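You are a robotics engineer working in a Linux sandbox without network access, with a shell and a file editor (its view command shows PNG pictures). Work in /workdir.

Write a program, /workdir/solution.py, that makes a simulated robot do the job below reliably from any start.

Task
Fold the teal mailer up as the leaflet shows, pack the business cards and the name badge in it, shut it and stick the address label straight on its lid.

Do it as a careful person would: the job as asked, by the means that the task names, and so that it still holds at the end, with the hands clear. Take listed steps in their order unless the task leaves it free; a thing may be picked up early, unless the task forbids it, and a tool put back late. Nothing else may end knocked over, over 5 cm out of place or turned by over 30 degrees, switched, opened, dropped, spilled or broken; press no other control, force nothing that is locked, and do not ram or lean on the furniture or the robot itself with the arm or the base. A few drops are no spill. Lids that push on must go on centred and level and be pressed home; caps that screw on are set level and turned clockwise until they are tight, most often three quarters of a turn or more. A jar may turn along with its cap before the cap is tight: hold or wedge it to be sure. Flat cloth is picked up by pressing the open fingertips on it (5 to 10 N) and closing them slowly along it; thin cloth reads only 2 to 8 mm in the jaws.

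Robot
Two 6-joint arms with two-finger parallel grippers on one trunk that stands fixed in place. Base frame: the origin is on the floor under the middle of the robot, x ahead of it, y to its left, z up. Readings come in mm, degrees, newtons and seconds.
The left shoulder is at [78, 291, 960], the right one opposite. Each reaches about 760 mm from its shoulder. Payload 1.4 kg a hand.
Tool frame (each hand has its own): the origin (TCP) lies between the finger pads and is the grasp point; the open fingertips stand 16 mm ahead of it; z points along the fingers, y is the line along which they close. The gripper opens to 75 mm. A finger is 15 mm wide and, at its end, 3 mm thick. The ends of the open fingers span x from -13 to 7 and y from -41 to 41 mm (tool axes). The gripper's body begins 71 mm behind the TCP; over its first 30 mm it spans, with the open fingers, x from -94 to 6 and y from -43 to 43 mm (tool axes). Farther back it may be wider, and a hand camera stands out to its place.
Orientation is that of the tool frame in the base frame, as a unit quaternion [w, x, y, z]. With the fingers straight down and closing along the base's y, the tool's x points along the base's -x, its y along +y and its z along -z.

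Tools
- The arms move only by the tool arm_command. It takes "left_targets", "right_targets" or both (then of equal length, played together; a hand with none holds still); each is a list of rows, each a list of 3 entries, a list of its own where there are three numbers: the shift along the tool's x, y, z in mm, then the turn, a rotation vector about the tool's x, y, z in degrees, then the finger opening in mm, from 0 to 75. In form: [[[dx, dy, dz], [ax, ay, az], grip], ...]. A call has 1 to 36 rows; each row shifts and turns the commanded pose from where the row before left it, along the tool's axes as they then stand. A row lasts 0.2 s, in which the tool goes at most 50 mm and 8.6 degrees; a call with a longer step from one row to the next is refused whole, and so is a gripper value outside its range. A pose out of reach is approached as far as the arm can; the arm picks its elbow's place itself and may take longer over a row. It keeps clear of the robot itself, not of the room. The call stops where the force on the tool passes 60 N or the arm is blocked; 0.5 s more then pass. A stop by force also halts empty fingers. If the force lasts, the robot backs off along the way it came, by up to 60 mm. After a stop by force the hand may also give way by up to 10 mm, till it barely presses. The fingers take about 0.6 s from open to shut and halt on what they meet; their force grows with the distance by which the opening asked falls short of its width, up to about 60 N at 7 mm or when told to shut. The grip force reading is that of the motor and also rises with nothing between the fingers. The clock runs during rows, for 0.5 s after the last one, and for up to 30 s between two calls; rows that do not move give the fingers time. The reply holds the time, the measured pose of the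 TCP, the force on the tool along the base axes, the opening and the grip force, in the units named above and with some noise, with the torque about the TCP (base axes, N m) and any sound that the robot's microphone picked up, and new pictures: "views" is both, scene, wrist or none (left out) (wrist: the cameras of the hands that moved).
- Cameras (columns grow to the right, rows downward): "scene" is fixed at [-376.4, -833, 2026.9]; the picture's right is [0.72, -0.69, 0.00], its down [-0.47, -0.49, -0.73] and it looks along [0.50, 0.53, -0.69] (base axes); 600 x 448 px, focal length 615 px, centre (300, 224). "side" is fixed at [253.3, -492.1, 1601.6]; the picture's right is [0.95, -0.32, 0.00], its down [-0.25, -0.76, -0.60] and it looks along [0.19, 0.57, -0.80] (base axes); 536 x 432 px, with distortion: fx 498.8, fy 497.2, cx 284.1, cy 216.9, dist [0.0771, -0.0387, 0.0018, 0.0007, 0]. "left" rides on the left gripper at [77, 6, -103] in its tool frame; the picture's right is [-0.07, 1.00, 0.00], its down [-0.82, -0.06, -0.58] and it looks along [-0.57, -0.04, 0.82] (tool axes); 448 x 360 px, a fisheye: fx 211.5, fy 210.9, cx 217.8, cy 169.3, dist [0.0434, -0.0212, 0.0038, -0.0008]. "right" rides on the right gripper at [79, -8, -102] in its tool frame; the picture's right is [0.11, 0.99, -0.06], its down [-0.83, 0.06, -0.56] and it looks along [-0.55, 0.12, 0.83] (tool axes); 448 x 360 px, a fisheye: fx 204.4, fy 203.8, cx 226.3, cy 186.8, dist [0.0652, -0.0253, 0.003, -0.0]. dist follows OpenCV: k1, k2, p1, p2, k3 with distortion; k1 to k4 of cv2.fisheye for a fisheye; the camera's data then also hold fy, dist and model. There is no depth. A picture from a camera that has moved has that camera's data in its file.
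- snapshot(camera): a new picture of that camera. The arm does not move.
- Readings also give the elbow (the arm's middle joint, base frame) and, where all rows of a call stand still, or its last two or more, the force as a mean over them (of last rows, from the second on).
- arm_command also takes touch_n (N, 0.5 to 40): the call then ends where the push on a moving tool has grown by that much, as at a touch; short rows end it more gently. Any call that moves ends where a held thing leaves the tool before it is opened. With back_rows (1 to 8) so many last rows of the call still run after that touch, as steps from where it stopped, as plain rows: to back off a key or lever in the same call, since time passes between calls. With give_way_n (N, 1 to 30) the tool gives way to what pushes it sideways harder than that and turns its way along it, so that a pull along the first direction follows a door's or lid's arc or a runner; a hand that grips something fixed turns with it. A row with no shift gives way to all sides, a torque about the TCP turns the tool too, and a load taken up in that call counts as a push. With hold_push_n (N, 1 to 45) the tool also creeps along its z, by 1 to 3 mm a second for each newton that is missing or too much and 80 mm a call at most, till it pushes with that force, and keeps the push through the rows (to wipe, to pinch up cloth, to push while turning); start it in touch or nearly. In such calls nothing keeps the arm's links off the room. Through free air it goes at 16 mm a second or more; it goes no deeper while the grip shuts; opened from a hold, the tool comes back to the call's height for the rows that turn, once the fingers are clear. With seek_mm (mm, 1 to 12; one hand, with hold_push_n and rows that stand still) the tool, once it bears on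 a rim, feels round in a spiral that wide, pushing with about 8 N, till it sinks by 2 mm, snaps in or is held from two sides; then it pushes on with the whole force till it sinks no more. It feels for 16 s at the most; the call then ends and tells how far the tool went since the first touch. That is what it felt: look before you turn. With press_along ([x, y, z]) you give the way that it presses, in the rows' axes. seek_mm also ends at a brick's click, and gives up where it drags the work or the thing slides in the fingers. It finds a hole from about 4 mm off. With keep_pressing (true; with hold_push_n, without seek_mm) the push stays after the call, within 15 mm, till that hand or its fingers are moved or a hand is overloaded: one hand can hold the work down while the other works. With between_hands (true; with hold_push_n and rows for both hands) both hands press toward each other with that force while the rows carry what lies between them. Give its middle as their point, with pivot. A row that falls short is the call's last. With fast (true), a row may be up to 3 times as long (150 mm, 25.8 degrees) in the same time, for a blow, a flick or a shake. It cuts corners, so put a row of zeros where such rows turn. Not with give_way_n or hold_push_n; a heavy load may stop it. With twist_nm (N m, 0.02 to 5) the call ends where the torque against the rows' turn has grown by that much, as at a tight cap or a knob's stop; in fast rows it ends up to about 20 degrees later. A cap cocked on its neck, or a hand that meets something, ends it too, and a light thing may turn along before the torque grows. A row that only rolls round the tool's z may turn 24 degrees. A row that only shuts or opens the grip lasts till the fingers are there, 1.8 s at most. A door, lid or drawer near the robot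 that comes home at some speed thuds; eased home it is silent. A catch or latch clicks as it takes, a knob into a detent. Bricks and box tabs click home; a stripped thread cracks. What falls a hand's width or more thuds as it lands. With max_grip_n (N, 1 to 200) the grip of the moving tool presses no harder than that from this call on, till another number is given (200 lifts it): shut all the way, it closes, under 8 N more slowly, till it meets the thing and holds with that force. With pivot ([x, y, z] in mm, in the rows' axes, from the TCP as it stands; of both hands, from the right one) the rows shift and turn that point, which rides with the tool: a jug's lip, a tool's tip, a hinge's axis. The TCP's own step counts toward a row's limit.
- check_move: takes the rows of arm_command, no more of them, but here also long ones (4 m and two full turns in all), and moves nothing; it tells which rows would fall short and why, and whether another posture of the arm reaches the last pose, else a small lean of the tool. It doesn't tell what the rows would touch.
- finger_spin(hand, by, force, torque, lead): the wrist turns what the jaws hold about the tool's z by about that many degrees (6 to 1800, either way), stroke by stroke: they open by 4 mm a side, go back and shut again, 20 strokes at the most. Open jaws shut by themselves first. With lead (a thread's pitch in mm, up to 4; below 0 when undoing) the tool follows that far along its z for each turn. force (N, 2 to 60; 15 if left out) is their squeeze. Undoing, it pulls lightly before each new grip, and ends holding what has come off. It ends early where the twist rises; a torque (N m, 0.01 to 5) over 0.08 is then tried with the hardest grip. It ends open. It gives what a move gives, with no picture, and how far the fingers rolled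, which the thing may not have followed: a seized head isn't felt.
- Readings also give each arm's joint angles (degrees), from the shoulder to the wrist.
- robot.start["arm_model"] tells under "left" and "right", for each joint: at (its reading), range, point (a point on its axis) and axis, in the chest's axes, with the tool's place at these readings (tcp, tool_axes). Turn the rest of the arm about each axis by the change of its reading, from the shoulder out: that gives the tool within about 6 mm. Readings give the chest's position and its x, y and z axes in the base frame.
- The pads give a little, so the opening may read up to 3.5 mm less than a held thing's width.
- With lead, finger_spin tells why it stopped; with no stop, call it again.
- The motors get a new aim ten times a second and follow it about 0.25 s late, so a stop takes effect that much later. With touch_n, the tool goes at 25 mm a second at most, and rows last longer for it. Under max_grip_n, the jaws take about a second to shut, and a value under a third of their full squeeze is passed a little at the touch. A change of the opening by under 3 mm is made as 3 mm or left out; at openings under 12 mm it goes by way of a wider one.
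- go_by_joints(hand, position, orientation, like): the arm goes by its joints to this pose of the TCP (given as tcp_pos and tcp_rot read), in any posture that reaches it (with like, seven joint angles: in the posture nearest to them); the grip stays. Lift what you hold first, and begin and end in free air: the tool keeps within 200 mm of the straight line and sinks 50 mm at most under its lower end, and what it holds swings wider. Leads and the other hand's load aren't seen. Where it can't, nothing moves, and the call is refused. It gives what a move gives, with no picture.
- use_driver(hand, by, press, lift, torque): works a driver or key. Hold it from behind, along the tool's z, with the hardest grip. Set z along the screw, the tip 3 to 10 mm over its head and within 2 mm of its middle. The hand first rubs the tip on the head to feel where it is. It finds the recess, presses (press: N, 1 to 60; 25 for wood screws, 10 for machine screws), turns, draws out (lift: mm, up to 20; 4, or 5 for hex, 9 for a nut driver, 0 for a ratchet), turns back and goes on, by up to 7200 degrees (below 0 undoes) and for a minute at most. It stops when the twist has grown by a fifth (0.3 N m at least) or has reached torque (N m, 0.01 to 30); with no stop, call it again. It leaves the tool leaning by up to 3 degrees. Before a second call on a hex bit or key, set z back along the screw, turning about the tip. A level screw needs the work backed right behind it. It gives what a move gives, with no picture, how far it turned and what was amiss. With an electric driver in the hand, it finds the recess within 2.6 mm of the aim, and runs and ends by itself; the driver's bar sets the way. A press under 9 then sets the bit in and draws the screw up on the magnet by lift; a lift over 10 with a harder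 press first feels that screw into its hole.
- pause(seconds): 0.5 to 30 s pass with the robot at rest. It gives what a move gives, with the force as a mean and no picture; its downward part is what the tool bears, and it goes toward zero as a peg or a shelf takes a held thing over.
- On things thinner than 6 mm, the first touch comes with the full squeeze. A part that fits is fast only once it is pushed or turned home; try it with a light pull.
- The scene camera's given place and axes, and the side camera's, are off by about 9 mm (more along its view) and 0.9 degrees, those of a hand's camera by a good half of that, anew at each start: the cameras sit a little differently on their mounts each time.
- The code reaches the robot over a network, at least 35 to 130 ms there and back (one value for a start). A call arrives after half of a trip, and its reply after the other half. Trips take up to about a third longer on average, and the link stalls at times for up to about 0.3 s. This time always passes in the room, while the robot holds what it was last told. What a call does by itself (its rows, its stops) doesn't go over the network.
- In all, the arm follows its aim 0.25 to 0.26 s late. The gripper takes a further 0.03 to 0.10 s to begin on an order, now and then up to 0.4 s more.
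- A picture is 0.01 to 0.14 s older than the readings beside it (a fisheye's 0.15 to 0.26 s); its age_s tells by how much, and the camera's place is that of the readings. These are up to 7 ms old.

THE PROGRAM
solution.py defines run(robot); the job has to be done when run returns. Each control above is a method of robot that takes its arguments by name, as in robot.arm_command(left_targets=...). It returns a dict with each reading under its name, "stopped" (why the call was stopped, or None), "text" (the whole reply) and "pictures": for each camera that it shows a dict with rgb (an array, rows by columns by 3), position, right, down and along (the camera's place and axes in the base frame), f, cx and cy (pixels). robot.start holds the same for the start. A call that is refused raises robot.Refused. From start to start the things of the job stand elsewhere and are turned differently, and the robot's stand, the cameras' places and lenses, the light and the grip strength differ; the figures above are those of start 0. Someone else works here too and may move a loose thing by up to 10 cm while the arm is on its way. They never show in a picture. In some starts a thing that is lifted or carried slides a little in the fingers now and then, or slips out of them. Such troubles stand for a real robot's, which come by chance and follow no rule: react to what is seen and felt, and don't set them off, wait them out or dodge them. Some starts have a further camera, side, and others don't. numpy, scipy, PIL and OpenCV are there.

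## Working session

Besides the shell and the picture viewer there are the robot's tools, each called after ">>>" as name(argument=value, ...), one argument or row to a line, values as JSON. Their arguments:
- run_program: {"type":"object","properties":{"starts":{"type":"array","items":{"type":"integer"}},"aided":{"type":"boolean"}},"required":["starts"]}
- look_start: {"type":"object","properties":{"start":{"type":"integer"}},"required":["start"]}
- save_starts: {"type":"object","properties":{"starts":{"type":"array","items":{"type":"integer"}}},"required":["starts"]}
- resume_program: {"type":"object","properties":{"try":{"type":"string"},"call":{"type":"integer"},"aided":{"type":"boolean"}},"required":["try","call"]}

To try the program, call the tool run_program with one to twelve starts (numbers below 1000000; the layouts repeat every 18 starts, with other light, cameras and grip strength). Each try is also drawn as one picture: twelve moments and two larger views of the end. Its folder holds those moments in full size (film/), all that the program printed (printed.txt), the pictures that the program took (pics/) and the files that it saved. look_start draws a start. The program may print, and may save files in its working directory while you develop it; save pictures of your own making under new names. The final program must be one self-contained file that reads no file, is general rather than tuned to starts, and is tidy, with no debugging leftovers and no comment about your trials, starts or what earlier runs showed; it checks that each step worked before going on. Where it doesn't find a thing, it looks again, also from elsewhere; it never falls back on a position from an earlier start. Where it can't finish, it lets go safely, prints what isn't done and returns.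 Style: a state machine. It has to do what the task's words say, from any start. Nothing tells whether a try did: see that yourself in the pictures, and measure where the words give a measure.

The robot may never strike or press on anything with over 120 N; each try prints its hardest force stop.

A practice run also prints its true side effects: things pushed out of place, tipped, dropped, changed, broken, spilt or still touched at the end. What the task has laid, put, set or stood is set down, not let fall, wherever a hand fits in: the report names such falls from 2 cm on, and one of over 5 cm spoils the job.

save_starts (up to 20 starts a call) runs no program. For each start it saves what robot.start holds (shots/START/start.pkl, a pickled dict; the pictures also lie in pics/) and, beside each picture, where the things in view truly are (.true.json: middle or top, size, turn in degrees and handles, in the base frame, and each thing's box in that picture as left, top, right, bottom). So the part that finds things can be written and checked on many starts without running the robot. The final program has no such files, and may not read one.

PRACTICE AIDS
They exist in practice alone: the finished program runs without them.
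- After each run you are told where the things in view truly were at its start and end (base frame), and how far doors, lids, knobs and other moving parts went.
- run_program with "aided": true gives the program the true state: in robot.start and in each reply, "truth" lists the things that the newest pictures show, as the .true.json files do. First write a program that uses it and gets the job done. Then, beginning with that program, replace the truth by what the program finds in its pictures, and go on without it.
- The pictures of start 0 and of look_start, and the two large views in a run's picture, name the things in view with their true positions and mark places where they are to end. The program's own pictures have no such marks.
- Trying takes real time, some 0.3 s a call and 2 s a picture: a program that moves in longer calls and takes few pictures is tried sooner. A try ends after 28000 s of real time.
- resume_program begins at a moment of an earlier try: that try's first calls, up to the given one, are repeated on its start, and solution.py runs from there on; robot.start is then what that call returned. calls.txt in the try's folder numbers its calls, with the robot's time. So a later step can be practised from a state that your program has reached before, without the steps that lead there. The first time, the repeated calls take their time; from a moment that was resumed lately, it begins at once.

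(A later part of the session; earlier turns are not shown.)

>>> run_program(
  starts=[5400,5402,5404,5406,5408,5410,5412,5414,5416],
)

```text
start 5400: the program ran to its end; ended at 1992 s after 840 calls; force stops 0; side effects: none; picture: runs/153_start5400/film.png
truly, at the start (base frame, mm): teal mailer middle [529.0, 61.0, 751.0], turned 86.0 degrees; business cards middle [401.0, -236.0, 759.0], turned -143.0 degrees; teal mailer inside top [525.0, 62.0, 752.0], turned 86.0 degrees; name badge middle [709.0, -113.0, 758.0], turned -91.0 degrees; address label middle [389.0, 375.0, 825.0], turned -94.0 degrees; teal mailer left lid wing middle [354.0, -42.0, 751.0], turned to 0.0 degrees (shut 90.0, open 0.0); teal mailer left back ear middle [439.0, -56.0, 751.0], turned to 0.0 degrees (shut 90.0, open 0.0); teal mailer lid middle [363.0, 72.0, 751.0], turned to -0.0 degrees (shut 90.0, open 0.0); teal mailer tuck flap middle [283.0, 76.0, 751.0], turned to -0.0 degrees (shut 90.0, open 0.0); teal mailer left wall top middle [519.0, -100.0, 751.0], turned to 0.0 degrees (shut 90.0, open 0.0); teal mailer back wall middle [445.0, 67.0, 751.0], turned to -0.0 degrees (shut 90.0, open 0.0); teal mailer left inner wall middle [517.0, -130.0, 751.0], turned to 0.0 degrees (shut 90.0, open 0.0); teal mailer left outer wall middle [521.0, -68.0, 751.0], turned to -0.0 degrees (shut 90.0, open 0.0); teal mailer right lid wing middle [368.0, 186.0, 751.0], turned to 0.0 degrees (shut 90.0, open 0.0); teal mailer right back ear middle [454.0, 189.0, 751.0], turned to 0.0 degrees (shut 90.0, open 0.0); teal mailer left front ear middle [604.0, -66.0, 751.0], turned to -0.0 degrees (shut 90.0, open 0.0)
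truly, at the end (base frame, mm): teal mailer middle [445.0, -41.0, 751.0], turned -90.0 degrees; business cards middle [446.0, -77.0, 761.0], turned 180.0 degrees; teal mailer inside top [449.0, -41.0, 752.0], turned -90.0 degrees; name badge middle [450.0, -4.0, 760.0], turned -180.0 degrees; address label middle [444.0, -55.0, 808.0], turned -89.0 degrees; label feeder middle [433.0, 372.0, 787.0], turned -94.0 degrees; name slat middle [422.0, -433.0, 767.0], turned -90.0 degrees; name slat middle [459.0, -432.0, 767.0], turned -90.0 degrees; name slat middle [497.0, -432.0, 767.0], turned -90.0 degrees; slat holder middle [516.0, -432.0, 757.0], turned -90.0 degrees; teal mailer right wall top middle [445.0, -140.0, 809.0], turned to 95.3 degrees (shut 90.0, open 0.0); name slat middle [535.0, -432.0, 767.0], turned -90.0 degrees; teal mailer right front ear middle [413.0, -140.0, 779.0], turned to 89.5 degrees (shut 90.0, open 0.0); teal mailer right outer wall middle [445.0, -142.0, 780.0], turned to 89.6 degrees (shut 90.0, open 0.0); teal mailer right inner wall middle [445.0, -137.0, 780.0], turned to 83.9 degrees (shut 90.0, open 0.0); teal mailer right lid wing middle [444.0, -129.0, 786.0], turned to 102.7 degrees (shut 90.0, open 0.0)
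truly, parts that move: teal mailer left lid wing turns from 90 (shut) to 0 (open) degrees: 0 at the start, 0 to 172 on the way, 102.7 at the end; teal mailer left back ear turns from 90 (shut) to 0 (open) degrees: 0 at the start, -20 to 149.4 on the way, 89.5 at the end; teal mailer lid turns from 90 (shut) to 0 (open) degrees: -0 at the start, -15.3 to 91.4 on the way, 91.4 at the end; teal mailer tuck flap turns from 90 (shut) to 0 (open) degrees: -0 at the start, -0.1 to 114 on the way, 88.1 at the end; teal mailer left wall top turns from 90 (shut) to 0 (open) degrees: 0 at the start, -0.2 to 103.2 on the way, 96.2 at the end; teal mailer back wall turns from 90 (shut) to 0 (open) degrees: -0 at the start, -0.1 to 149.4 on the way, 90.8 at the end; teal mailer left inner wall turns from 90 (shut) to 0 (open) degrees: 0 at the start, 0 to 105.3 on the way, 83.2 at the end; teal mailer left outer wall turns from 90 (shut) to 0 (open) degrees: -0 at the start, -0.1 to 90.5 on the way, 89.6 at the end
lay_out_blank: the mailer is not to be made out

start 5402: the program ran to its end; ended at 1705 s after 787 calls; force stops 0; side effects: none; picture: runs/153_start5402/film.png
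truly, at the start (base frame, mm): teal mailer middle [524.0, 172.0, 745.0], turned 109.0 degrees; business cards middle [495.0, -233.0, 752.0], turned -18.0 degrees; teal mailer inside top [521.0, 170.0, 746.0], turned 109.0 degrees; name badge middle [444.0, -78.0, 752.0], turned 55.0 degrees; address label middle [407.0, 435.0, 819.0], turned -75.0 degrees; teal mailer right lid wing middle [328.0, 223.0, 745.0], turned to 0.0 degrees (shut 90.0, open 0.0); teal mailer right back ear middle [406.0, 260.0, 745.0], turned to 0.0 degrees (shut 90.0, open 0.0); teal mailer lid middle [367.0, 116.0, 745.0], turned to -0.0 degrees (shut 90.0, open 0.0); teal mailer back wall middle [445.0, 144.0, 745.0], turned to -0.0 degrees (shut 90.0, open 0.0); name slat middle [430.0, -392.0, 761.0], turned -83.0 degrees; teal mailer right outer wall middle [481.0, 294.0, 745.0], turned to -0.0 degrees (shut 90.0, open 0.0); teal mailer tuck flap middle [292.0, 90.0, 745.0], turned to -0.0 degrees (shut 90.0, open 0.0); teal mailer right wall top middle [471.0, 324.0, 745.0], turned to 0.0 degrees (shut 90.0, open 0.0); name slat middle [468.0, -387.0, 761.0], turned -83.0 degrees; teal mailer right inner wall middle [461.0, 353.0, 745.0], turned to 0.0 degrees (shut 90.0, open 0.0); name slat middle [505.0, -383.0, 761.0], turned -83.0 degrees
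truly, at the end (base frame, mm): teal mailer middle [444.0, 56.0, 745.0], turned -84.0 degrees; business cards middle [455.0, 18.0, 754.0], turned 6.0 degrees; teal mailer inside top [448.0, 56.0, 746.0], turned -84.0 degrees; name badge middle [453.0, 91.0, 754.0], turned 6.0 degrees; address label middle [444.0, 35.0, 802.0], turned -83.0 degrees; name slat middle [430.0, -392.0, 761.0], turned -83.0 degrees; label feeder middle [450.0, 446.0, 781.0], turned -74.0 degrees; name slat middle [468.0, -387.0, 761.0], turned -83.0 degrees; name slat middle [505.0, -383.0, 761.0], turned -83.0 degrees; teal mailer left wall top middle [434.0, 154.0, 802.0], turned to 96.1 degrees (shut 90.0, open 0.0); slat holder middle [524.0, -380.0, 751.0], turned -83.0 degrees; teal mailer left front ear middle [403.0, 151.0, 772.0], turned to 89.5 degrees (shut 90.0, open 0.0); name slat middle [543.0, -378.0, 761.0], turned -83.0 degrees; teal mailer left outer wall middle [434.0, 156.0, 774.0], turned to 89.6 degrees (shut 90.0, open 0.0); teal mailer left inner wall middle [434.0, 151.0, 774.0], turned to 83.6 degrees (shut 90.0, open 0.0); teal mailer left lid wing middle [435.0, 143.0, 779.0], turned to 102.9 degrees (shut 90.0, open 0.0)
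truly, parts that move: teal mailer right lid wing turns from 90 (shut) to 0 (open) degrees: 0 at the start, -1.4 to 172 on the way, 102.9 at the end; teal mailer right back ear turns from 90 (shut) to 0 (open) degrees: 0 at the start, -20.6 to 159.3 on the way, 89.5 at the end; teal mailer lid turns from 90 (shut) to 0 (open) degrees: -0 at the start, -17.6 to 91.5 on the way, 91.3 at the end; teal mailer back wall turns from 90 (shut) to 0 (open) degrees: -0 at the start, -0 to 149.1 on the way, 90.9 at the end; teal mailer right outer wall turns from 90 (shut) to 0 (open) degrees: -0 at the start, -0 to 90.5 on the way, 89.6 at the end; teal mailer tuck flap turns from 90 (shut) to 0 (open) degrees: -0 at the start, -0.1 to 113.9 on the way, 88.2 at the end; teal mailer right wall top turns from 90 (shut) to 0 (open) degrees: 0 at the start, 0 to 103.2 on the way, 92.1 at the end; teal mailer right inner wall turns from 90 (shut) to 0 (open) degrees: 0 at the start, 0 to 105.2 on the way, 87.8 at the end
stick_label: a pose was out of reach

start 5404: the program ran to its end; ended at 1554 s after 670 calls; force stops 0; side effects: none; picture: runs/153_start5404/film.png
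truly, at the start (base frame, mm): teal mailer middle [520.0, 123.0, 744.0], turned 138.0 degrees; business cards middle [620.0, -277.0, 753.0], turned 52.0 degrees; teal mailer inside top [518.0, 120.0, 745.0], turned 138.0 degrees; name badge middle [436.0, -241.0, 751.0], turned -79.0 degrees; address label middle [640.0, 306.0, 818.0], turned -50.0 degrees; teal mailer tuck flap middle [356.0, -61.0, 744.0], turned to -0.0 degrees (shut 90.0, open 0.0); teal mailer left lid wing middle [494.0, -78.0, 744.0], turned to 0.0 degrees (shut 90.0, open 0.0); teal mailer right back ear middle [374.0, 143.0, 744.0], turned to 0.0 degrees (shut 90.0, open 0.0); teal mailer lid middle [409.0, -1.0, 744.0], turned to -0.0 degrees (shut 90.0, open 0.0); teal mailer right lid wing middle [323.0, 73.0, 744.0], turned to 0.0 degrees (shut 90.0, open 0.0); teal mailer right inner wall middle [377.0, 251.0, 744.0], turned to 0.0 degrees (shut 90.0, open 0.0); teal mailer right wall top middle [400.0, 230.0, 744.0], turned to 0.0 degrees (shut 90.0, open 0.0); teal mailer right outer wall middle [423.0, 210.0, 744.0], turned to 0.0 degrees (shut 90.0, open 0.0); teal mailer left back ear middle [557.0, -20.0, 744.0], turned to 0.0 degrees (shut 90.0, open 0.0); teal mailer back wall middle [464.0, 60.0, 744.0], turned to -0.0 degrees (shut 90.0, open 0.0); teal mailer right front ear middle [483.0, 266.0, 744.0], turned to -0.0 degrees (shut 90.0, open 0.0)
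truly, at the end (base frame, mm): teal mailer middle [472.0, 92.0, 744.0], turned -97.0 degrees; business cards middle [471.0, 61.0, 755.0], turned -6.0 degrees; teal mailer inside top [476.0, 92.0, 745.0], turned -97.0 degrees; name badge middle [482.0, 129.0, 753.0], turned -6.0 degrees; address label middle [466.0, 74.0, 801.0], turned -98.0 degrees; teal mailer left wall top middle [484.0, 190.0, 802.0], turned to 96.0 degrees (shut 90.0, open 0.0); teal mailer left front ear middle [453.0, 194.0, 772.0], turned to 89.5 degrees (shut 90.0, open 0.0); name slat middle [517.0, -468.0, 760.0], turned -83.0 degrees; teal mailer left outer wall middle [484.0, 192.0, 773.0], turned to 89.6 degrees (shut 90.0, open 0.0); teal mailer left lid wing middle [482.0, 179.0, 779.0], turned to 102.9 degrees (shut 90.0, open 0.0); teal mailer left inner wall middle [483.0, 188.0, 773.0], turned to 83.8 degrees (shut 90.0, open 0.0); name slat middle [555.0, -463.0, 760.0], turned -83.0 degrees; teal mailer left back ear middle [514.0, 186.0, 771.0], turned to 89.5 degrees (shut 90.0, open 0.0); teal mailer front wall middle [417.0, 99.0, 773.0], turned to 89.4 degrees (shut 90.0, open 0.0); teal mailer tuck flap middle [419.0, 99.0, 772.0], turned to 88.1 degrees (shut 90.0, open 0.0); name slat middle [593.0, -458.0, 760.0], turned -83.0 degrees
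truly, parts that move: teal mailer tuck flap turns from 90 (shut) to 0 (open) degrees: -0 at the start, -0.1 to 113.9 on the way, 88.1 at the end; teal mailer left lid wing turns from 90 (shut) to 0 (open) degrees: 0 at the start, 0 to 172 on the way, 102.9 at the end; teal mailer right back ear turns from 90 (shut) to 0 (open) degrees: 0 at the start, -24.7 to 158.5 on the way, 89.5 at the end; teal mailer lid turns from 90 (shut) to 0 (open) degrees: -0 at the start, -15.2 to 91.5 on the way, 91.5 at the end; teal mailer right lid wing turns from 90 (shut) to 0 (open) degrees: 0 at the start, -2.9 to 172 on the way, 103 at the end; teal mailer right inner wall turns from 90 (shut) to 0 (open) degrees: 0 at the start, 0 to 105.8 on the way, 83.9 at the end; teal mailer right wall top turns from 90 (shut) to 0 (open) degrees: 0 at the start, 0 to 102.6 on the way, 95.4 at the end; teal mailer right outer wall turns from 90 (shut) to 0 (open) degrees: 0 at the start, 0 to 90.5 on the way, 89.6 at the end
shut: something holds the left hand back

start 5406: the program ran to its end; ended at 1574 s after 712 calls; force stops 0; side effects: none; picture: runs/153_start5406/film.png
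truly, at the start (base frame, mm): teal mailer middle [439.0, -60.0, 758.0], turned -130.0 degrees; business cards middle [591.0, -393.0, 766.0], turned -166.0 degrees; teal mailer inside top [442.0, -62.0, 759.0], turned -130.0 degrees; name badge middle [403.0, -350.0, 765.0], turned 94.0 degrees; address label middle [585.0, 241.0, 832.0], turned -94.0 degrees; teal mailer front wall middle [375.0, -5.0, 758.0], turned to 0.0 degrees (shut 90.0, open 0.0); teal mailer right front ear middle [297.0, -100.0, 758.0], turned to -0.0 degrees (shut 90.0, open 0.0); teal mailer right inner wall middle [315.0, -206.0, 758.0], turned to 0.0 degrees (shut 90.0, open 0.0); teal mailer right wall top middle [335.0, -183.0, 758.0], turned to 0.0 degrees (shut 90.0, open 0.0); teal mailer right outer wall middle [355.0, -159.0, 758.0], turned to 0.0 degrees (shut 90.0, open 0.0); teal mailer left front ear middle [455.0, 87.0, 758.0], turned to -0.0 degrees (shut 90.0, open 0.0); teal mailer right back ear middle [423.0, -206.0, 758.0], turned to 0.0 degrees (shut 90.0, open 0.0); teal mailer right lid wing middle [494.0, -255.0, 758.0], turned to 0.0 degrees (shut 90.0, open 0.0); teal mailer left outer wall middle [523.0, 40.0, 758.0], turned to 0.0 degrees (shut 90.0, open 0.0); teal mailer back wall middle [503.0, -114.0, 758.0], turned to -0.0 degrees (shut 90.0, open 0.0); teal mailer left wall top middle [543.0, 64.0, 758.0], turned to 0.0 degrees (shut 90.0, open 0.0)
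truly, at the end (base frame, mm): teal mailer middle [470.0, -69.0, 758.0], turned -94.0 degrees; business cards middle [471.0, -107.0, 768.0], turned 175.0 degrees; teal mailer inside top [474.0, -69.0, 759.0], turned -94.0 degrees; name badge middle [485.0, -37.0, 767.0], turned 175.0 degrees; address label middle [464.0, -89.0, 815.0], turned -92.0 degrees; name slat middle [298.0, -567.0, 773.0], turned -103.0 degrees; name slat middle [333.0, -575.0, 773.0], turned -103.0 degrees; name slat middle [368.0, -584.0, 773.0], turned -103.0 degrees; teal mailer right wall top middle [463.0, -168.0, 815.0], turned to 95.5 degrees (shut 90.0, open 0.0); name slat middle [403.0, -592.0, 773.0], turned -103.0 degrees; slat holder middle [386.0, -588.0, 763.0], turned -103.0 degrees; teal mailer right front ear middle [432.0, -165.0, 785.0], turned to 89.5 degrees (shut 90.0, open 0.0); teal mailer right outer wall middle [463.0, -170.0, 787.0], turned to 89.6 degrees (shut 90.0, open 0.0); name slat middle [438.0, -600.0, 773.0], turned -103.0 degrees; teal mailer right inner wall middle [463.0, -165.0, 787.0], turned to 83.7 degrees (shut 90.0, open 0.0); teal mailer right lid wing middle [463.0, -157.0, 792.0], turned to 103.0 degrees (shut 90.0, open 0.0)
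truly, parts that move: teal mailer front wall turns from 90 (shut) to 0 (open) degrees: 0 at the start, 0 to 146.3 on the way, 89.3 at the end; teal mailer right front ear turns from 90 (shut) to 0 (open) degrees: -0 at the start, -20 to 148.8 on the way, 89.5 at the end; teal mailer right inner wall turns from 90 (shut) to 0 (open) degrees: 0 at the start, -0.1 to 105.7 on the way, 83.7 at the end; teal mailer right wall top turns from 90 (shut) to 0 (open) degrees: 0 at the start, -0.1 to 102.9 on the way, 95.5 at the end; teal mailer right outer wall turns from 90 (shut) to 0 (open) degrees: 0 at the start, 0 to 90.5 on the way, 89.6 at the end; teal mailer left front ear turns from 90 (shut) to 0 (open) degrees: -0 at the start, -20 to 152.8 on the way, 89.5 at the end; teal mailer right back ear turns from 90 (shut) to 0 (open) degrees: 0 at the start, -29.1 to 157 on the way, 89.5 at the end; teal mailer right lid wing turns from 90 (shut) to 0 (open) degrees: 0 at the start, -1.1 to 172 on the way, 103 at the end
shut: something holds the right hand back
shut: something holds the right hand back

start 5408: the program ran to its end; ended at 1524 s after 642 calls; force stops 0; side effects: none; picture: runs/153_start5408/film.png
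truly, at the start (base frame, mm): teal mailer middle [408.0, 144.0, 758.0], turned -35.0 degrees; business cards middle [542.0, -75.0, 765.0], turned 25.0 degrees; teal mailer inside top [410.0, 147.0, 759.0], turned -35.0 degrees; name badge middle [529.0, -215.0, 765.0], turned -134.0 degrees; address label middle [547.0, 438.0, 832.0], turned -70.0 degrees; teal mailer left front ear middle [260.0, 147.0, 758.0], turned to -0.0 degrees (shut 90.0, open 0.0); teal mailer left outer wall middle [302.0, 219.0, 758.0], turned to 0.0 degrees (shut 90.0, open 0.0); teal mailer left wall top middle [276.0, 237.0, 758.0], turned to 0.0 degrees (shut 90.0, open 0.0); name slat middle [489.0, -407.0, 774.0], turned -78.0 degrees; teal mailer left inner wall middle [251.0, 255.0, 758.0], turned to 0.0 degrees (shut 90.0, open 0.0); teal mailer front wall middle [360.0, 76.0, 758.0], turned to 0.0 degrees (shut 90.0, open 0.0); teal mailer left back ear middle [355.0, 282.0, 758.0], turned to 0.0 degrees (shut 90.0, open 0.0); name slat middle [527.0, -399.0, 774.0], turned -78.0 degrees; teal mailer back wall middle [456.0, 213.0, 758.0], turned to -0.0 degrees (shut 90.0, open 0.0); name slat middle [565.0, -390.0, 774.0], turned -78.0 degrees; teal mailer left lid wing middle [412.0, 348.0, 758.0], turned to 0.0 degrees (shut 90.0, open 0.0)
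truly, at the end (base frame, mm): teal mailer middle [491.0, -50.0, 758.0], turned -98.0 degrees; business cards middle [494.0, -86.0, 767.0], turned -8.0 degrees; teal mailer inside top [495.0, -50.0, 759.0], turned -98.0 degrees; name badge middle [506.0, -15.0, 767.0], turned 172.0 degrees; address label middle [482.0, -67.0, 815.0], turned -97.0 degrees; name slat middle [489.0, -407.0, 774.0], turned -78.0 degrees; name slat middle [527.0, -399.0, 774.0], turned -78.0 degrees; teal mailer right wall top middle [477.0, -147.0, 815.0], turned to 95.7 degrees (shut 90.0, open 0.0); name slat middle [565.0, -390.0, 774.0], turned -78.0 degrees; teal mailer right front ear middle [446.0, -143.0, 785.0], turned to 89.5 degrees (shut 90.0, open 0.0); teal mailer right outer wall middle [477.0, -150.0, 787.0], turned to 89.6 degrees (shut 90.0, open 0.0); teal mailer right inner wall middle [477.0, -144.0, 787.0], turned to 83.6 degrees (shut 90.0, open 0.0); teal mailer right lid wing middle [478.0, -137.0, 792.0], turned to 100.3 degrees (shut 90.0, open 0.0); slat holder middle [583.0, -386.0, 764.0], turned -78.0 degrees; label feeder middle [588.0, 453.0, 794.0], turned -69.0 degrees; teal mailer right back ear middle [507.0, -151.0, 785.0], turned to 89.5 degrees (shut 90.0, open 0.0)
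truly, parts that move: teal mailer left front ear turns from 90 (shut) to 0 (open) degrees: -0 at the start, -21.1 to 162.4 on the way, 89.5 at the end; teal mailer left outer wall turns from 90 (shut) to 0 (open) degrees: 0 at the start, 0 to 90.5 on the way, 89.6 at the end; teal mailer left wall top turns from 90 (shut) to 0 (open) degrees: 0 at the start, -0.2 to 102.7 on the way, 95.7 at the end; teal mailer left inner wall turns from 90 (shut) to 0 (open) degrees: 0 at the start, 0 to 103.8 on the way, 83.6 at the end; teal mailer front wall turns from 90 (shut) to 0 (open) degrees: 0 at the start, 0 to 146.6 on the way, 89.4 at the end; teal mailer left back ear turns from 90 (shut) to 0 (open) degrees: 0 at the start, -25.2 to 149 on the way, 89.5 at the end; teal mailer back wall turns from 90 (shut) to 0 (open) degrees: -0 at the start, -0.1 to 150.7 on the way, 91 at the end; teal mailer left lid wing turns from 90 (shut) to 0 (open) degrees: 0 at the start, 0 to 172 on the way, 102.9 at the end
lay_out_blank: the business cards moved

start 5410: the program ran to its end; ended at 1523 s after 645 calls; force stops 0; side effects: none; picture: runs/153_start5410/film.png
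truly, at the start (base frame, mm): teal mailer middle [409.0, 124.0, 760.0], turned -37.0 degrees; business cards middle [565.0, -170.0, 769.0], turned 87.0 degrees; teal mailer inside top [411.0, 127.0, 761.0], turned -37.0 degrees; name badge middle [459.0, -226.0, 767.0], turned -128.0 degrees; address label middle [327.0, 411.0, 835.0], turned -78.0 degrees; teal mailer left outer wall middle [305.0, 201.0, 760.0], turned to 0.0 degrees (shut 90.0, open 0.0); teal mailer left wall top middle [279.0, 220.0, 760.0], turned to 0.0 degrees (shut 90.0, open 0.0); teal mailer left back ear middle [360.0, 263.0, 760.0], turned to 0.0 degrees (shut 90.0, open 0.0); teal mailer left inner wall middle [255.0, 238.0, 760.0], turned to 0.0 degrees (shut 90.0, open 0.0); teal mailer left front ear middle [262.0, 130.0, 760.0], turned to -0.0 degrees (shut 90.0, open 0.0); teal mailer left lid wing middle [418.0, 327.0, 760.0], turned to 0.0 degrees (shut 90.0, open 0.0); teal mailer front wall middle [359.0, 56.0, 760.0], turned to 0.0 degrees (shut 90.0, open 0.0); teal mailer back wall middle [459.0, 191.0, 760.0], turned to -0.0 degrees (shut 90.0, open 0.0); label feeder middle [370.0, 421.0, 797.0], turned -78.0 degrees; teal mailer lid middle [508.0, 258.0, 760.0], turned to -0.0 degrees (shut 90.0, open 0.0); teal mailer right front ear middle [458.0, -16.0, 760.0], turned to -0.0 degrees (shut 90.0, open 0.0)
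truly, at the end (base frame, mm): teal mailer middle [425.0, -68.0, 760.0], turned -94.0 degrees; business cards middle [425.0, -100.0, 771.0], turned -4.0 degrees; teal mailer inside top [429.0, -68.0, 761.0], turned -94.0 degrees; name badge middle [439.0, -27.0, 769.0], turned 176.0 degrees; address label middle [424.0, -83.0, 818.0], turned -93.0 degrees; label feeder middle [370.0, 421.0, 797.0], turned -78.0 degrees; name slat middle [398.0, -453.0, 776.0], turned -86.0 degrees; name slat middle [435.0, -450.0, 776.0], turned -86.0 degrees; name slat middle [471.0, -448.0, 776.0], turned -86.0 degrees; teal mailer right wall top middle [418.0, -166.0, 818.0], turned to 95.2 degrees (shut 90.0, open 0.0); slat holder middle [489.0, -447.0, 766.0], turned -86.0 degrees; name slat middle [508.0, -446.0, 776.0], turned -86.0 degrees; teal mailer right front ear middle [387.0, -164.0, 788.0], turned to 89.5 degrees (shut 90.0, open 0.0); teal mailer right outer wall middle [418.0, -169.0, 790.0], turned to 89.6 degrees (shut 90.0, open 0.0); teal mailer right inner wall middle [418.0, -164.0, 789.0], turned to 84.0 degrees (shut 90.0, open 0.0); teal mailer right lid wing middle [419.0, -155.0, 795.0], turned to 103.0 degrees (shut 90.0, open 0.0)
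truly, parts that move: teal mailer left outer wall turns from 90 (shut) to 0 (open) degrees: 0 at the start, 0 to 90.5 on the way, 89.6 at the end; teal mailer left wall top turns from 90 (shut) to 0 (open) degrees: 0 at the start, 0 to 103.2 on the way, 95.3 at the end; teal mailer left back ear turns from 90 (shut) to 0 (open) degrees: 0 at the start, -22.7 to 149.4 on the way, 89.5 at the end; teal mailer left inner wall turns from 90 (shut) to 0 (open) degrees: 0 at the start, 0 to 106.4 on the way, 84.3 at the end; teal mailer left front ear turns from 90 (shut) to 0 (open) degrees: -0 at the start, -17.3 to 151 on the way, 89.5 at the end; teal mailer left lid wing turns from 90 (shut) to 0 (open) degrees: 0 at the start, -0.9 to 172 on the way, 103 at the end; teal mailer front wall turns from 90 (shut) to 0 (open) degrees: 0 at the start, 0 to 145.3 on the way, 89.6 at the end; teal mailer back wall turns from 90 (shut) to 0 (open) degrees: -0 at the start, -0 to 150.2 on the way, 90.7 at the end
lay_out_blank: the name badge moved
pack: the business cards moved

start 5412: the program ran to its end; ended at 1464 s after 637 calls; force stops 0; side effects: none; picture: runs/153_start5412/film.png
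truly, at the start (base frame, mm): teal mailer middle [423.0, -19.0, 758.0], turned -85.0 degrees; business cards middle [554.0, -256.0, 767.0], turned -146.0 degrees; teal mailer inside top [427.0, -19.0, 759.0], turned -85.0 degrees; name badge middle [410.0, -282.0, 765.0], turned 55.0 degrees; address label middle [616.0, 239.0, 833.0], turned -124.0 degrees; teal mailer left front ear middle [331.0, 96.0, 758.0], turned to -0.0 degrees (shut 90.0, open 0.0); teal mailer left wall top middle [409.0, 142.0, 758.0], turned to 0.0 degrees (shut 90.0, open 0.0); teal mailer left outer wall middle [412.0, 110.0, 758.0], turned to 0.0 degrees (shut 90.0, open 0.0); teal mailer left inner wall middle [407.0, 172.0, 758.0], turned to 0.0 degrees (shut 90.0, open 0.0); teal mailer front wall middle [340.0, -26.0, 758.0], turned to 0.0 degrees (shut 90.0, open 0.0); teal mailer right front ear middle [352.0, -148.0, 758.0], turned to -0.0 degrees (shut 90.0, open 0.0); teal mailer left back ear middle [495.0, 110.0, 758.0], turned to 0.0 degrees (shut 90.0, open 0.0); teal mailer right outer wall middle [434.0, -149.0, 758.0], turned to 0.0 degrees (shut 90.0, open 0.0); teal mailer right wall top middle [437.0, -180.0, 758.0], turned to 0.0 degrees (shut 90.0, open 0.0); teal mailer right inner wall middle [440.0, -211.0, 758.0], turned to 0.0 degrees (shut 90.0, open 0.0); teal mailer back wall middle [507.0, -12.0, 758.0], turned to -0.0 degrees (shut 90.0, open 0.0)
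truly, at the end (base frame, mm): teal mailer middle [480.0, -106.0, 758.0], turned -98.0 degrees; business cards middle [476.0, -139.0, 769.0], turned 172.0 degrees; teal mailer inside top [484.0, -107.0, 759.0], turned -98.0 degrees; address label middle [471.0, -127.0, 815.0], turned -98.0 degrees; name slat middle [331.0, -508.0, 774.0], turned -96.0 degrees; name slat middle [369.0, -512.0, 774.0], turned -96.0 degrees; name slat middle [407.0, -516.0, 774.0], turned -96.0 degrees; teal mailer right wall top middle [465.0, -204.0, 816.0], turned to 95.2 degrees (shut 90.0, open 0.0); slat holder middle [426.0, -519.0, 764.0], turned -96.0 degrees; name slat middle [444.0, -521.0, 774.0], turned -96.0 degrees; teal mailer right front ear middle [434.0, -199.0, 786.0], turned to 89.5 degrees (shut 90.0, open 0.0); teal mailer right outer wall middle [465.0, -206.0, 787.0], turned to 89.6 degrees (shut 90.0, open 0.0); teal mailer right inner wall middle [466.0, -202.0, 787.0], turned to 84.4 degrees (shut 90.0, open 0.0); name slat middle [482.0, -525.0, 774.0], turned -96.0 degrees; teal mailer right lid wing middle [467.0, -193.0, 793.0], turned to 102.8 degrees (shut 90.0, open 0.0); teal mailer right back ear middle [495.0, -208.0, 785.0], turned to 89.5 degrees (shut 90.0, open 0.0)
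truly, parts that move: teal mailer left front ear turns from 90 (shut) to 0 (open) degrees: -0 at the start, -11 to 150.4 on the way, 89.5 at the end; teal mailer left wall top turns from 90 (shut) to 0 (open) degrees: 0 at the start, -0.2 to 102.8 on the way, 96.3 at the end; teal mailer left outer wall turns from 90 (shut) to 0 (open) degrees: 0 at the start, 0 to 90.5 on the way, 89.6 at the end; teal mailer left inner wall turns from 90 (shut) to 0 (open) degrees: 0 at the start, 0 to 110.2 on the way, 83.3 at the end; teal mailer front wall turns from 90 (shut) to 0 (open) degrees: 0 at the start, 0 to 143.2 on the way, 89.4 at the end; teal mailer right front ear turns from 90 (shut) to 0 (open) degrees: -0 at the start, -11 to 148.5 on the way, 89.5 at the end; teal mailer left back ear turns from 90 (shut) to 0 (open) degrees: 0 at the start, -25 to 154.9 on the way, 89.5 at the end; teal mailer right outer wall turns from 90 (shut) to 0 (open) degrees: 0 at the start, 0 to 90.5 on the way, 89.6 at the end

start 5414: the program ran to its end; ended at 1422 s after 632 calls; force stops 0; side effects: none; picture: runs/153_start5414/film.png
truly, at the start (base frame, mm): teal mailer middle [430.0, 113.0, 756.0], turned -64.0 degrees; business cards middle [660.0, -127.0, 764.0], turned -126.0 degrees; teal mailer inside top [433.0, 115.0, 757.0], turned -64.0 degrees; name badge middle [467.0, -204.0, 764.0], turned 119.0 degrees; address label middle [570.0, 458.0, 831.0], turned -102.0 degrees; teal mailer right front ear middle [409.0, -33.0, 756.0], turned to -0.0 degrees (shut 90.0, open 0.0); teal mailer front wall middle [354.0, 77.0, 756.0], turned to 0.0 degrees (shut 90.0, open 0.0); teal mailer left front ear middle [302.0, 188.0, 756.0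], turned to -0.0 degrees (shut 90.0, open 0.0); teal mailer left outer wall middle [373.0, 230.0, 756.0], turned to 0.0 degrees (shut 90.0, open 0.0); teal mailer left wall top middle [360.0, 258.0, 756.0], turned to 0.0 degrees (shut 90.0, open 0.0); teal mailer left inner wall middle [346.0, 286.0, 756.0], turned to 0.0 degrees (shut 90.0, open 0.0); teal mailer right outer wall middle [486.0, -4.0, 756.0], turned to 0.0 degrees (shut 90.0, open 0.0); teal mailer right wall top middle [500.0, -32.0, 756.0], turned to 0.0 degrees (shut 90.0, open 0.0); teal mailer right inner wall middle [513.0, -60.0, 756.0], turned to 0.0 degrees (shut 90.0, open 0.0); teal mailer left back ear middle [451.0, 259.0, 756.0], turned to 0.0 degrees (shut 90.0, open 0.0); teal mailer back wall middle [505.0, 149.0, 756.0], turned to -0.0 degrees (shut 90.0, open 0.0)
truly, at the end (base frame, mm): teal mailer middle [447.0, 53.0, 756.0], turned -86.0 degrees; business cards middle [458.0, 18.0, 766.0], turned -174.0 degrees; teal mailer inside top [451.0, 53.0, 757.0], turned -86.0 degrees; name badge middle [453.0, 93.0, 766.0], turned -174.0 degrees; address label middle [447.0, 32.0, 814.0], turned -84.0 degrees; teal mailer left wall top middle [440.0, 151.0, 814.0], turned to 95.8 degrees (shut 90.0, open 0.0); name slat middle [533.0, -349.0, 774.0], turned -76.0 degrees; teal mailer left front ear middle [409.0, 149.0, 784.0], turned to 89.5 degrees (shut 90.0, open 0.0); teal mailer left outer wall middle [439.0, 154.0, 786.0], turned to 89.6 degrees (shut 90.0, open 0.0); teal mailer left inner wall middle [440.0, 148.0, 786.0], turned to 83.5 degrees (shut 90.0, open 0.0); teal mailer left lid wing middle [440.0, 140.0, 791.0], turned to 102.9 degrees (shut 90.0, open 0.0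); name slat middle [572.0, -339.0, 774.0], turned -76.0 degrees; teal mailer left back ear middle [470.0, 154.0, 784.0], turned to 89.5 degrees (shut 90.0, open 0.0); label feeder middle [613.0, 449.0, 793.0], turned -102.0 degrees; name slat middle [611.0, -329.0, 774.0], turned -76.0 degrees; teal mailer lid middle [448.0, 53.0, 812.0], turned to 91.5 degrees (shut 90.0, open 0.0)
truly, parts that move: teal mailer right front ear turns from 90 (shut) to 0 (open) degrees: -0 at the start, -13.9 to 146.7 on the way, 89.5 at the end; teal mailer front wall turns from 90 (shut) to 0 (open) degrees: 0 at the start, 0 to 144.6 on the way, 89.6 at the end; teal mailer left front ear turns from 90 (shut) to 0 (open) degrees: -0 at the start, -13.9 to 161.3 on the way, 89.5 at the end; teal mailer left outer wall turns from 90 (shut) to 0 (open) degrees: 0 at the start, 0 to 90.5 on the way, 89.6 at the end; teal mailer left wall top turns from 90 (shut) to 0 (open) degrees: 0 at the start, -0.2 to 102.7 on the way, 95.8 at the end; teal mailer left inner wall turns from 90 (shut) to 0 (open) degrees: 0 at the start, 0 to 102.8 on the way, 83.5 at the end; teal mailer right outer wall turns from 90 (shut) to 0 (open) degrees: 0 at the start, 0 to 90.5 on the way, 89.6 at the end; teal mailer right wall top turns from 90 (shut) to 0 (open) degrees: 0 at the start, 0 to 103 on the way, 95.6 at the end
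shut: something holds the left hand back

start 5416: the program ran to its end; ended at 1610 s after 654 calls; force stops 0; side effects: none; picture: runs/153_start5416/film.png
truly, at the start (base frame, mm): teal mailer middle [382.0, -102.0, 749.0], turned -94.0 degrees; business cards middle [408.0, -388.0, 757.0], turned -72.0 degrees; teal mailer inside top [386.0, -102.0, 750.0], turned -94.0 degrees; name badge middle [514.0, -302.0, 756.0], turned -98.0 degrees; address label middle [452.0, 235.0, 823.0], turned -63.0 degrees; teal mailer left front ear middle [309.0, 27.0, 749.0], turned to -0.0 degrees (shut 90.0, open 0.0); teal mailer right front ear middle [291.0, -218.0, 749.0], turned to -0.0 degrees (shut 90.0, open 0.0); teal mailer front wall middle [299.0, -95.0, 749.0], turned to 0.0 degrees (shut 90.0, open 0.0); teal mailer right outer wall middle [373.0, -231.0, 749.0], turned to 0.0 degrees (shut 90.0, open 0.0); teal mailer left outer wall middle [392.0, 28.0, 749.0], turned to 0.0 degrees (shut 90.0, open 0.0); teal mailer right wall top middle [370.0, -262.0, 749.0], turned to 0.0 degrees (shut 90.0, open 0.0); teal mailer left wall top middle [394.0, 59.0, 749.0], turned to 0.0 degrees (shut 90.0, open 0.0); teal mailer right inner wall middle [368.0, -293.0, 749.0], turned to 0.0 degrees (shut 90.0, open 0.0); teal mailer left inner wall middle [397.0, 90.0, 749.0], turned to 0.0 degrees (shut 90.0, open 0.0); teal mailer right back ear middle [456.0, -230.0, 749.0], turned to 0.0 degrees (shut 90.0, open 0.0); teal mailer left back ear middle [474.0, 14.0, 749.0], turned to 0.0 degrees (shut 90.0, open 0.0)
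truly, at the end (base frame, mm): teal mailer middle [472.0, 36.0, 749.0], turned -83.0 degrees; business cards middle [485.0, 4.0, 759.0], turned 7.0 degrees; teal mailer inside top [476.0, 37.0, 750.0], turned -83.0 degrees; name badge middle [478.0, 75.0, 758.0], turned 7.0 degrees; address label middle [475.0, 17.0, 806.0], turned -83.0 degrees; name slat middle [307.0, -588.0, 766.0], turned -95.0 degrees; label feeder middle [491.0, 256.0, 785.0], turned -63.0 degrees; name slat middle [347.0, -591.0, 766.0], turned -95.0 degrees; name slat middle [387.0, -595.0, 766.0], turned -95.0 degrees; name slat middle [427.0, -598.0, 766.0], turned -95.0 degrees; slat holder middle [407.0, -597.0, 755.0], turned -95.0 degrees; teal mailer left wall top middle [461.0, 134.0, 807.0], turned to 96.4 degrees (shut 90.0, open 0.0); teal mailer left front ear middle [430.0, 131.0, 776.0], turned to 89.5 degrees (shut 90.0, open 0.0); teal mailer left outer wall middle [461.0, 137.0, 778.0], turned to 89.6 degrees (shut 90.0, open 0.0); name slat middle [467.0, -602.0, 766.0], turned -95.0 degrees; teal mailer left inner wall middle [461.0, 132.0, 778.0], turned to 83.3 degrees (shut 90.0, open 0.0)
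truly, parts that move: teal mailer left front ear turns from 90 (shut) to 0 (open) degrees: -0 at the start, -19.7 to 161.2 on the way, 89.5 at the end; teal mailer right front ear turns from 90 (shut) to 0 (open) degrees: -0 at the start, -19.7 to 152.1 on the way, 89.5 at the end; teal mailer front wall turns from 90 (shut) to 0 (open) degrees: 0 at the start, 0 to 146.1 on the way, 89.6 at the end; teal mailer right outer wall turns from 90 (shut) to 0 (open) degrees: 0 at the start, 0 to 90.8 on the way, 89.6 at the end; teal mailer left outer wall turns from 90 (shut) to 0 (open) degrees: 0 at the start, -0.8 to 90.5 on the way, 89.6 at the end; teal mailer right wall top turns from 90 (shut) to 0 (open) degrees: 0 at the start, 0 to 107.9 on the way, 95.7 at the end; teal mailer left wall top turns from 90 (shut) to 0 (open) degrees: 0 at the start, -0.2 to 102.5 on the way, 96.4 at the end; teal mailer right inner wall turns from 90 (shut) to 0 (open) degrees: 0 at the start, -2.3 to 105.9 on the way, 83.5 at the end
fold_sides: the right hand does not hold what it should
fold_sides: the right hand does not hold what it should
```

```bash
cd /workdir/runs; for d in 153_start*; do echo "$d: $(cut -c1-90 $d/printed.txt | tr '\n' '|' | cut -c1-500) $(grep -c -i 'thud\|crack' $d/calls.txt)"; done
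```

```text
153_start5400: lay_out_blank: the mailer is not to be made out| 0
153_start5402: stick_label: a pose was out of reach| 0
153_start5404: shut: something holds the left hand back| 0
153_start5406: shut: something holds the right hand back|shut: something holds the right hand back| 0
153_start5408: lay_out_blank: the business cards moved| 0
153_start5410: lay_out_blank: the name badge moved|pack: the business cards moved| 0
153_start5412:  0
153_start5414: shut: something holds the left hand back| 0
153_start5416: fold_sides: the right hand does not hold what it should|fold_sides: the right hand does not hold what it should| 0
```

```bash
cd /workdir && cmp solution.py bak/153/solution_final.py && echo same && wc -l solution.py && ls runs | tail -12
```

```text
same
2666 solution.py
152_start282
152_start284
152_start286
153_start5400
153_start5402
153_start5404
153_start5406
153_start5408
153_start5410
153_start5412
153_start5414
153_start5416
```

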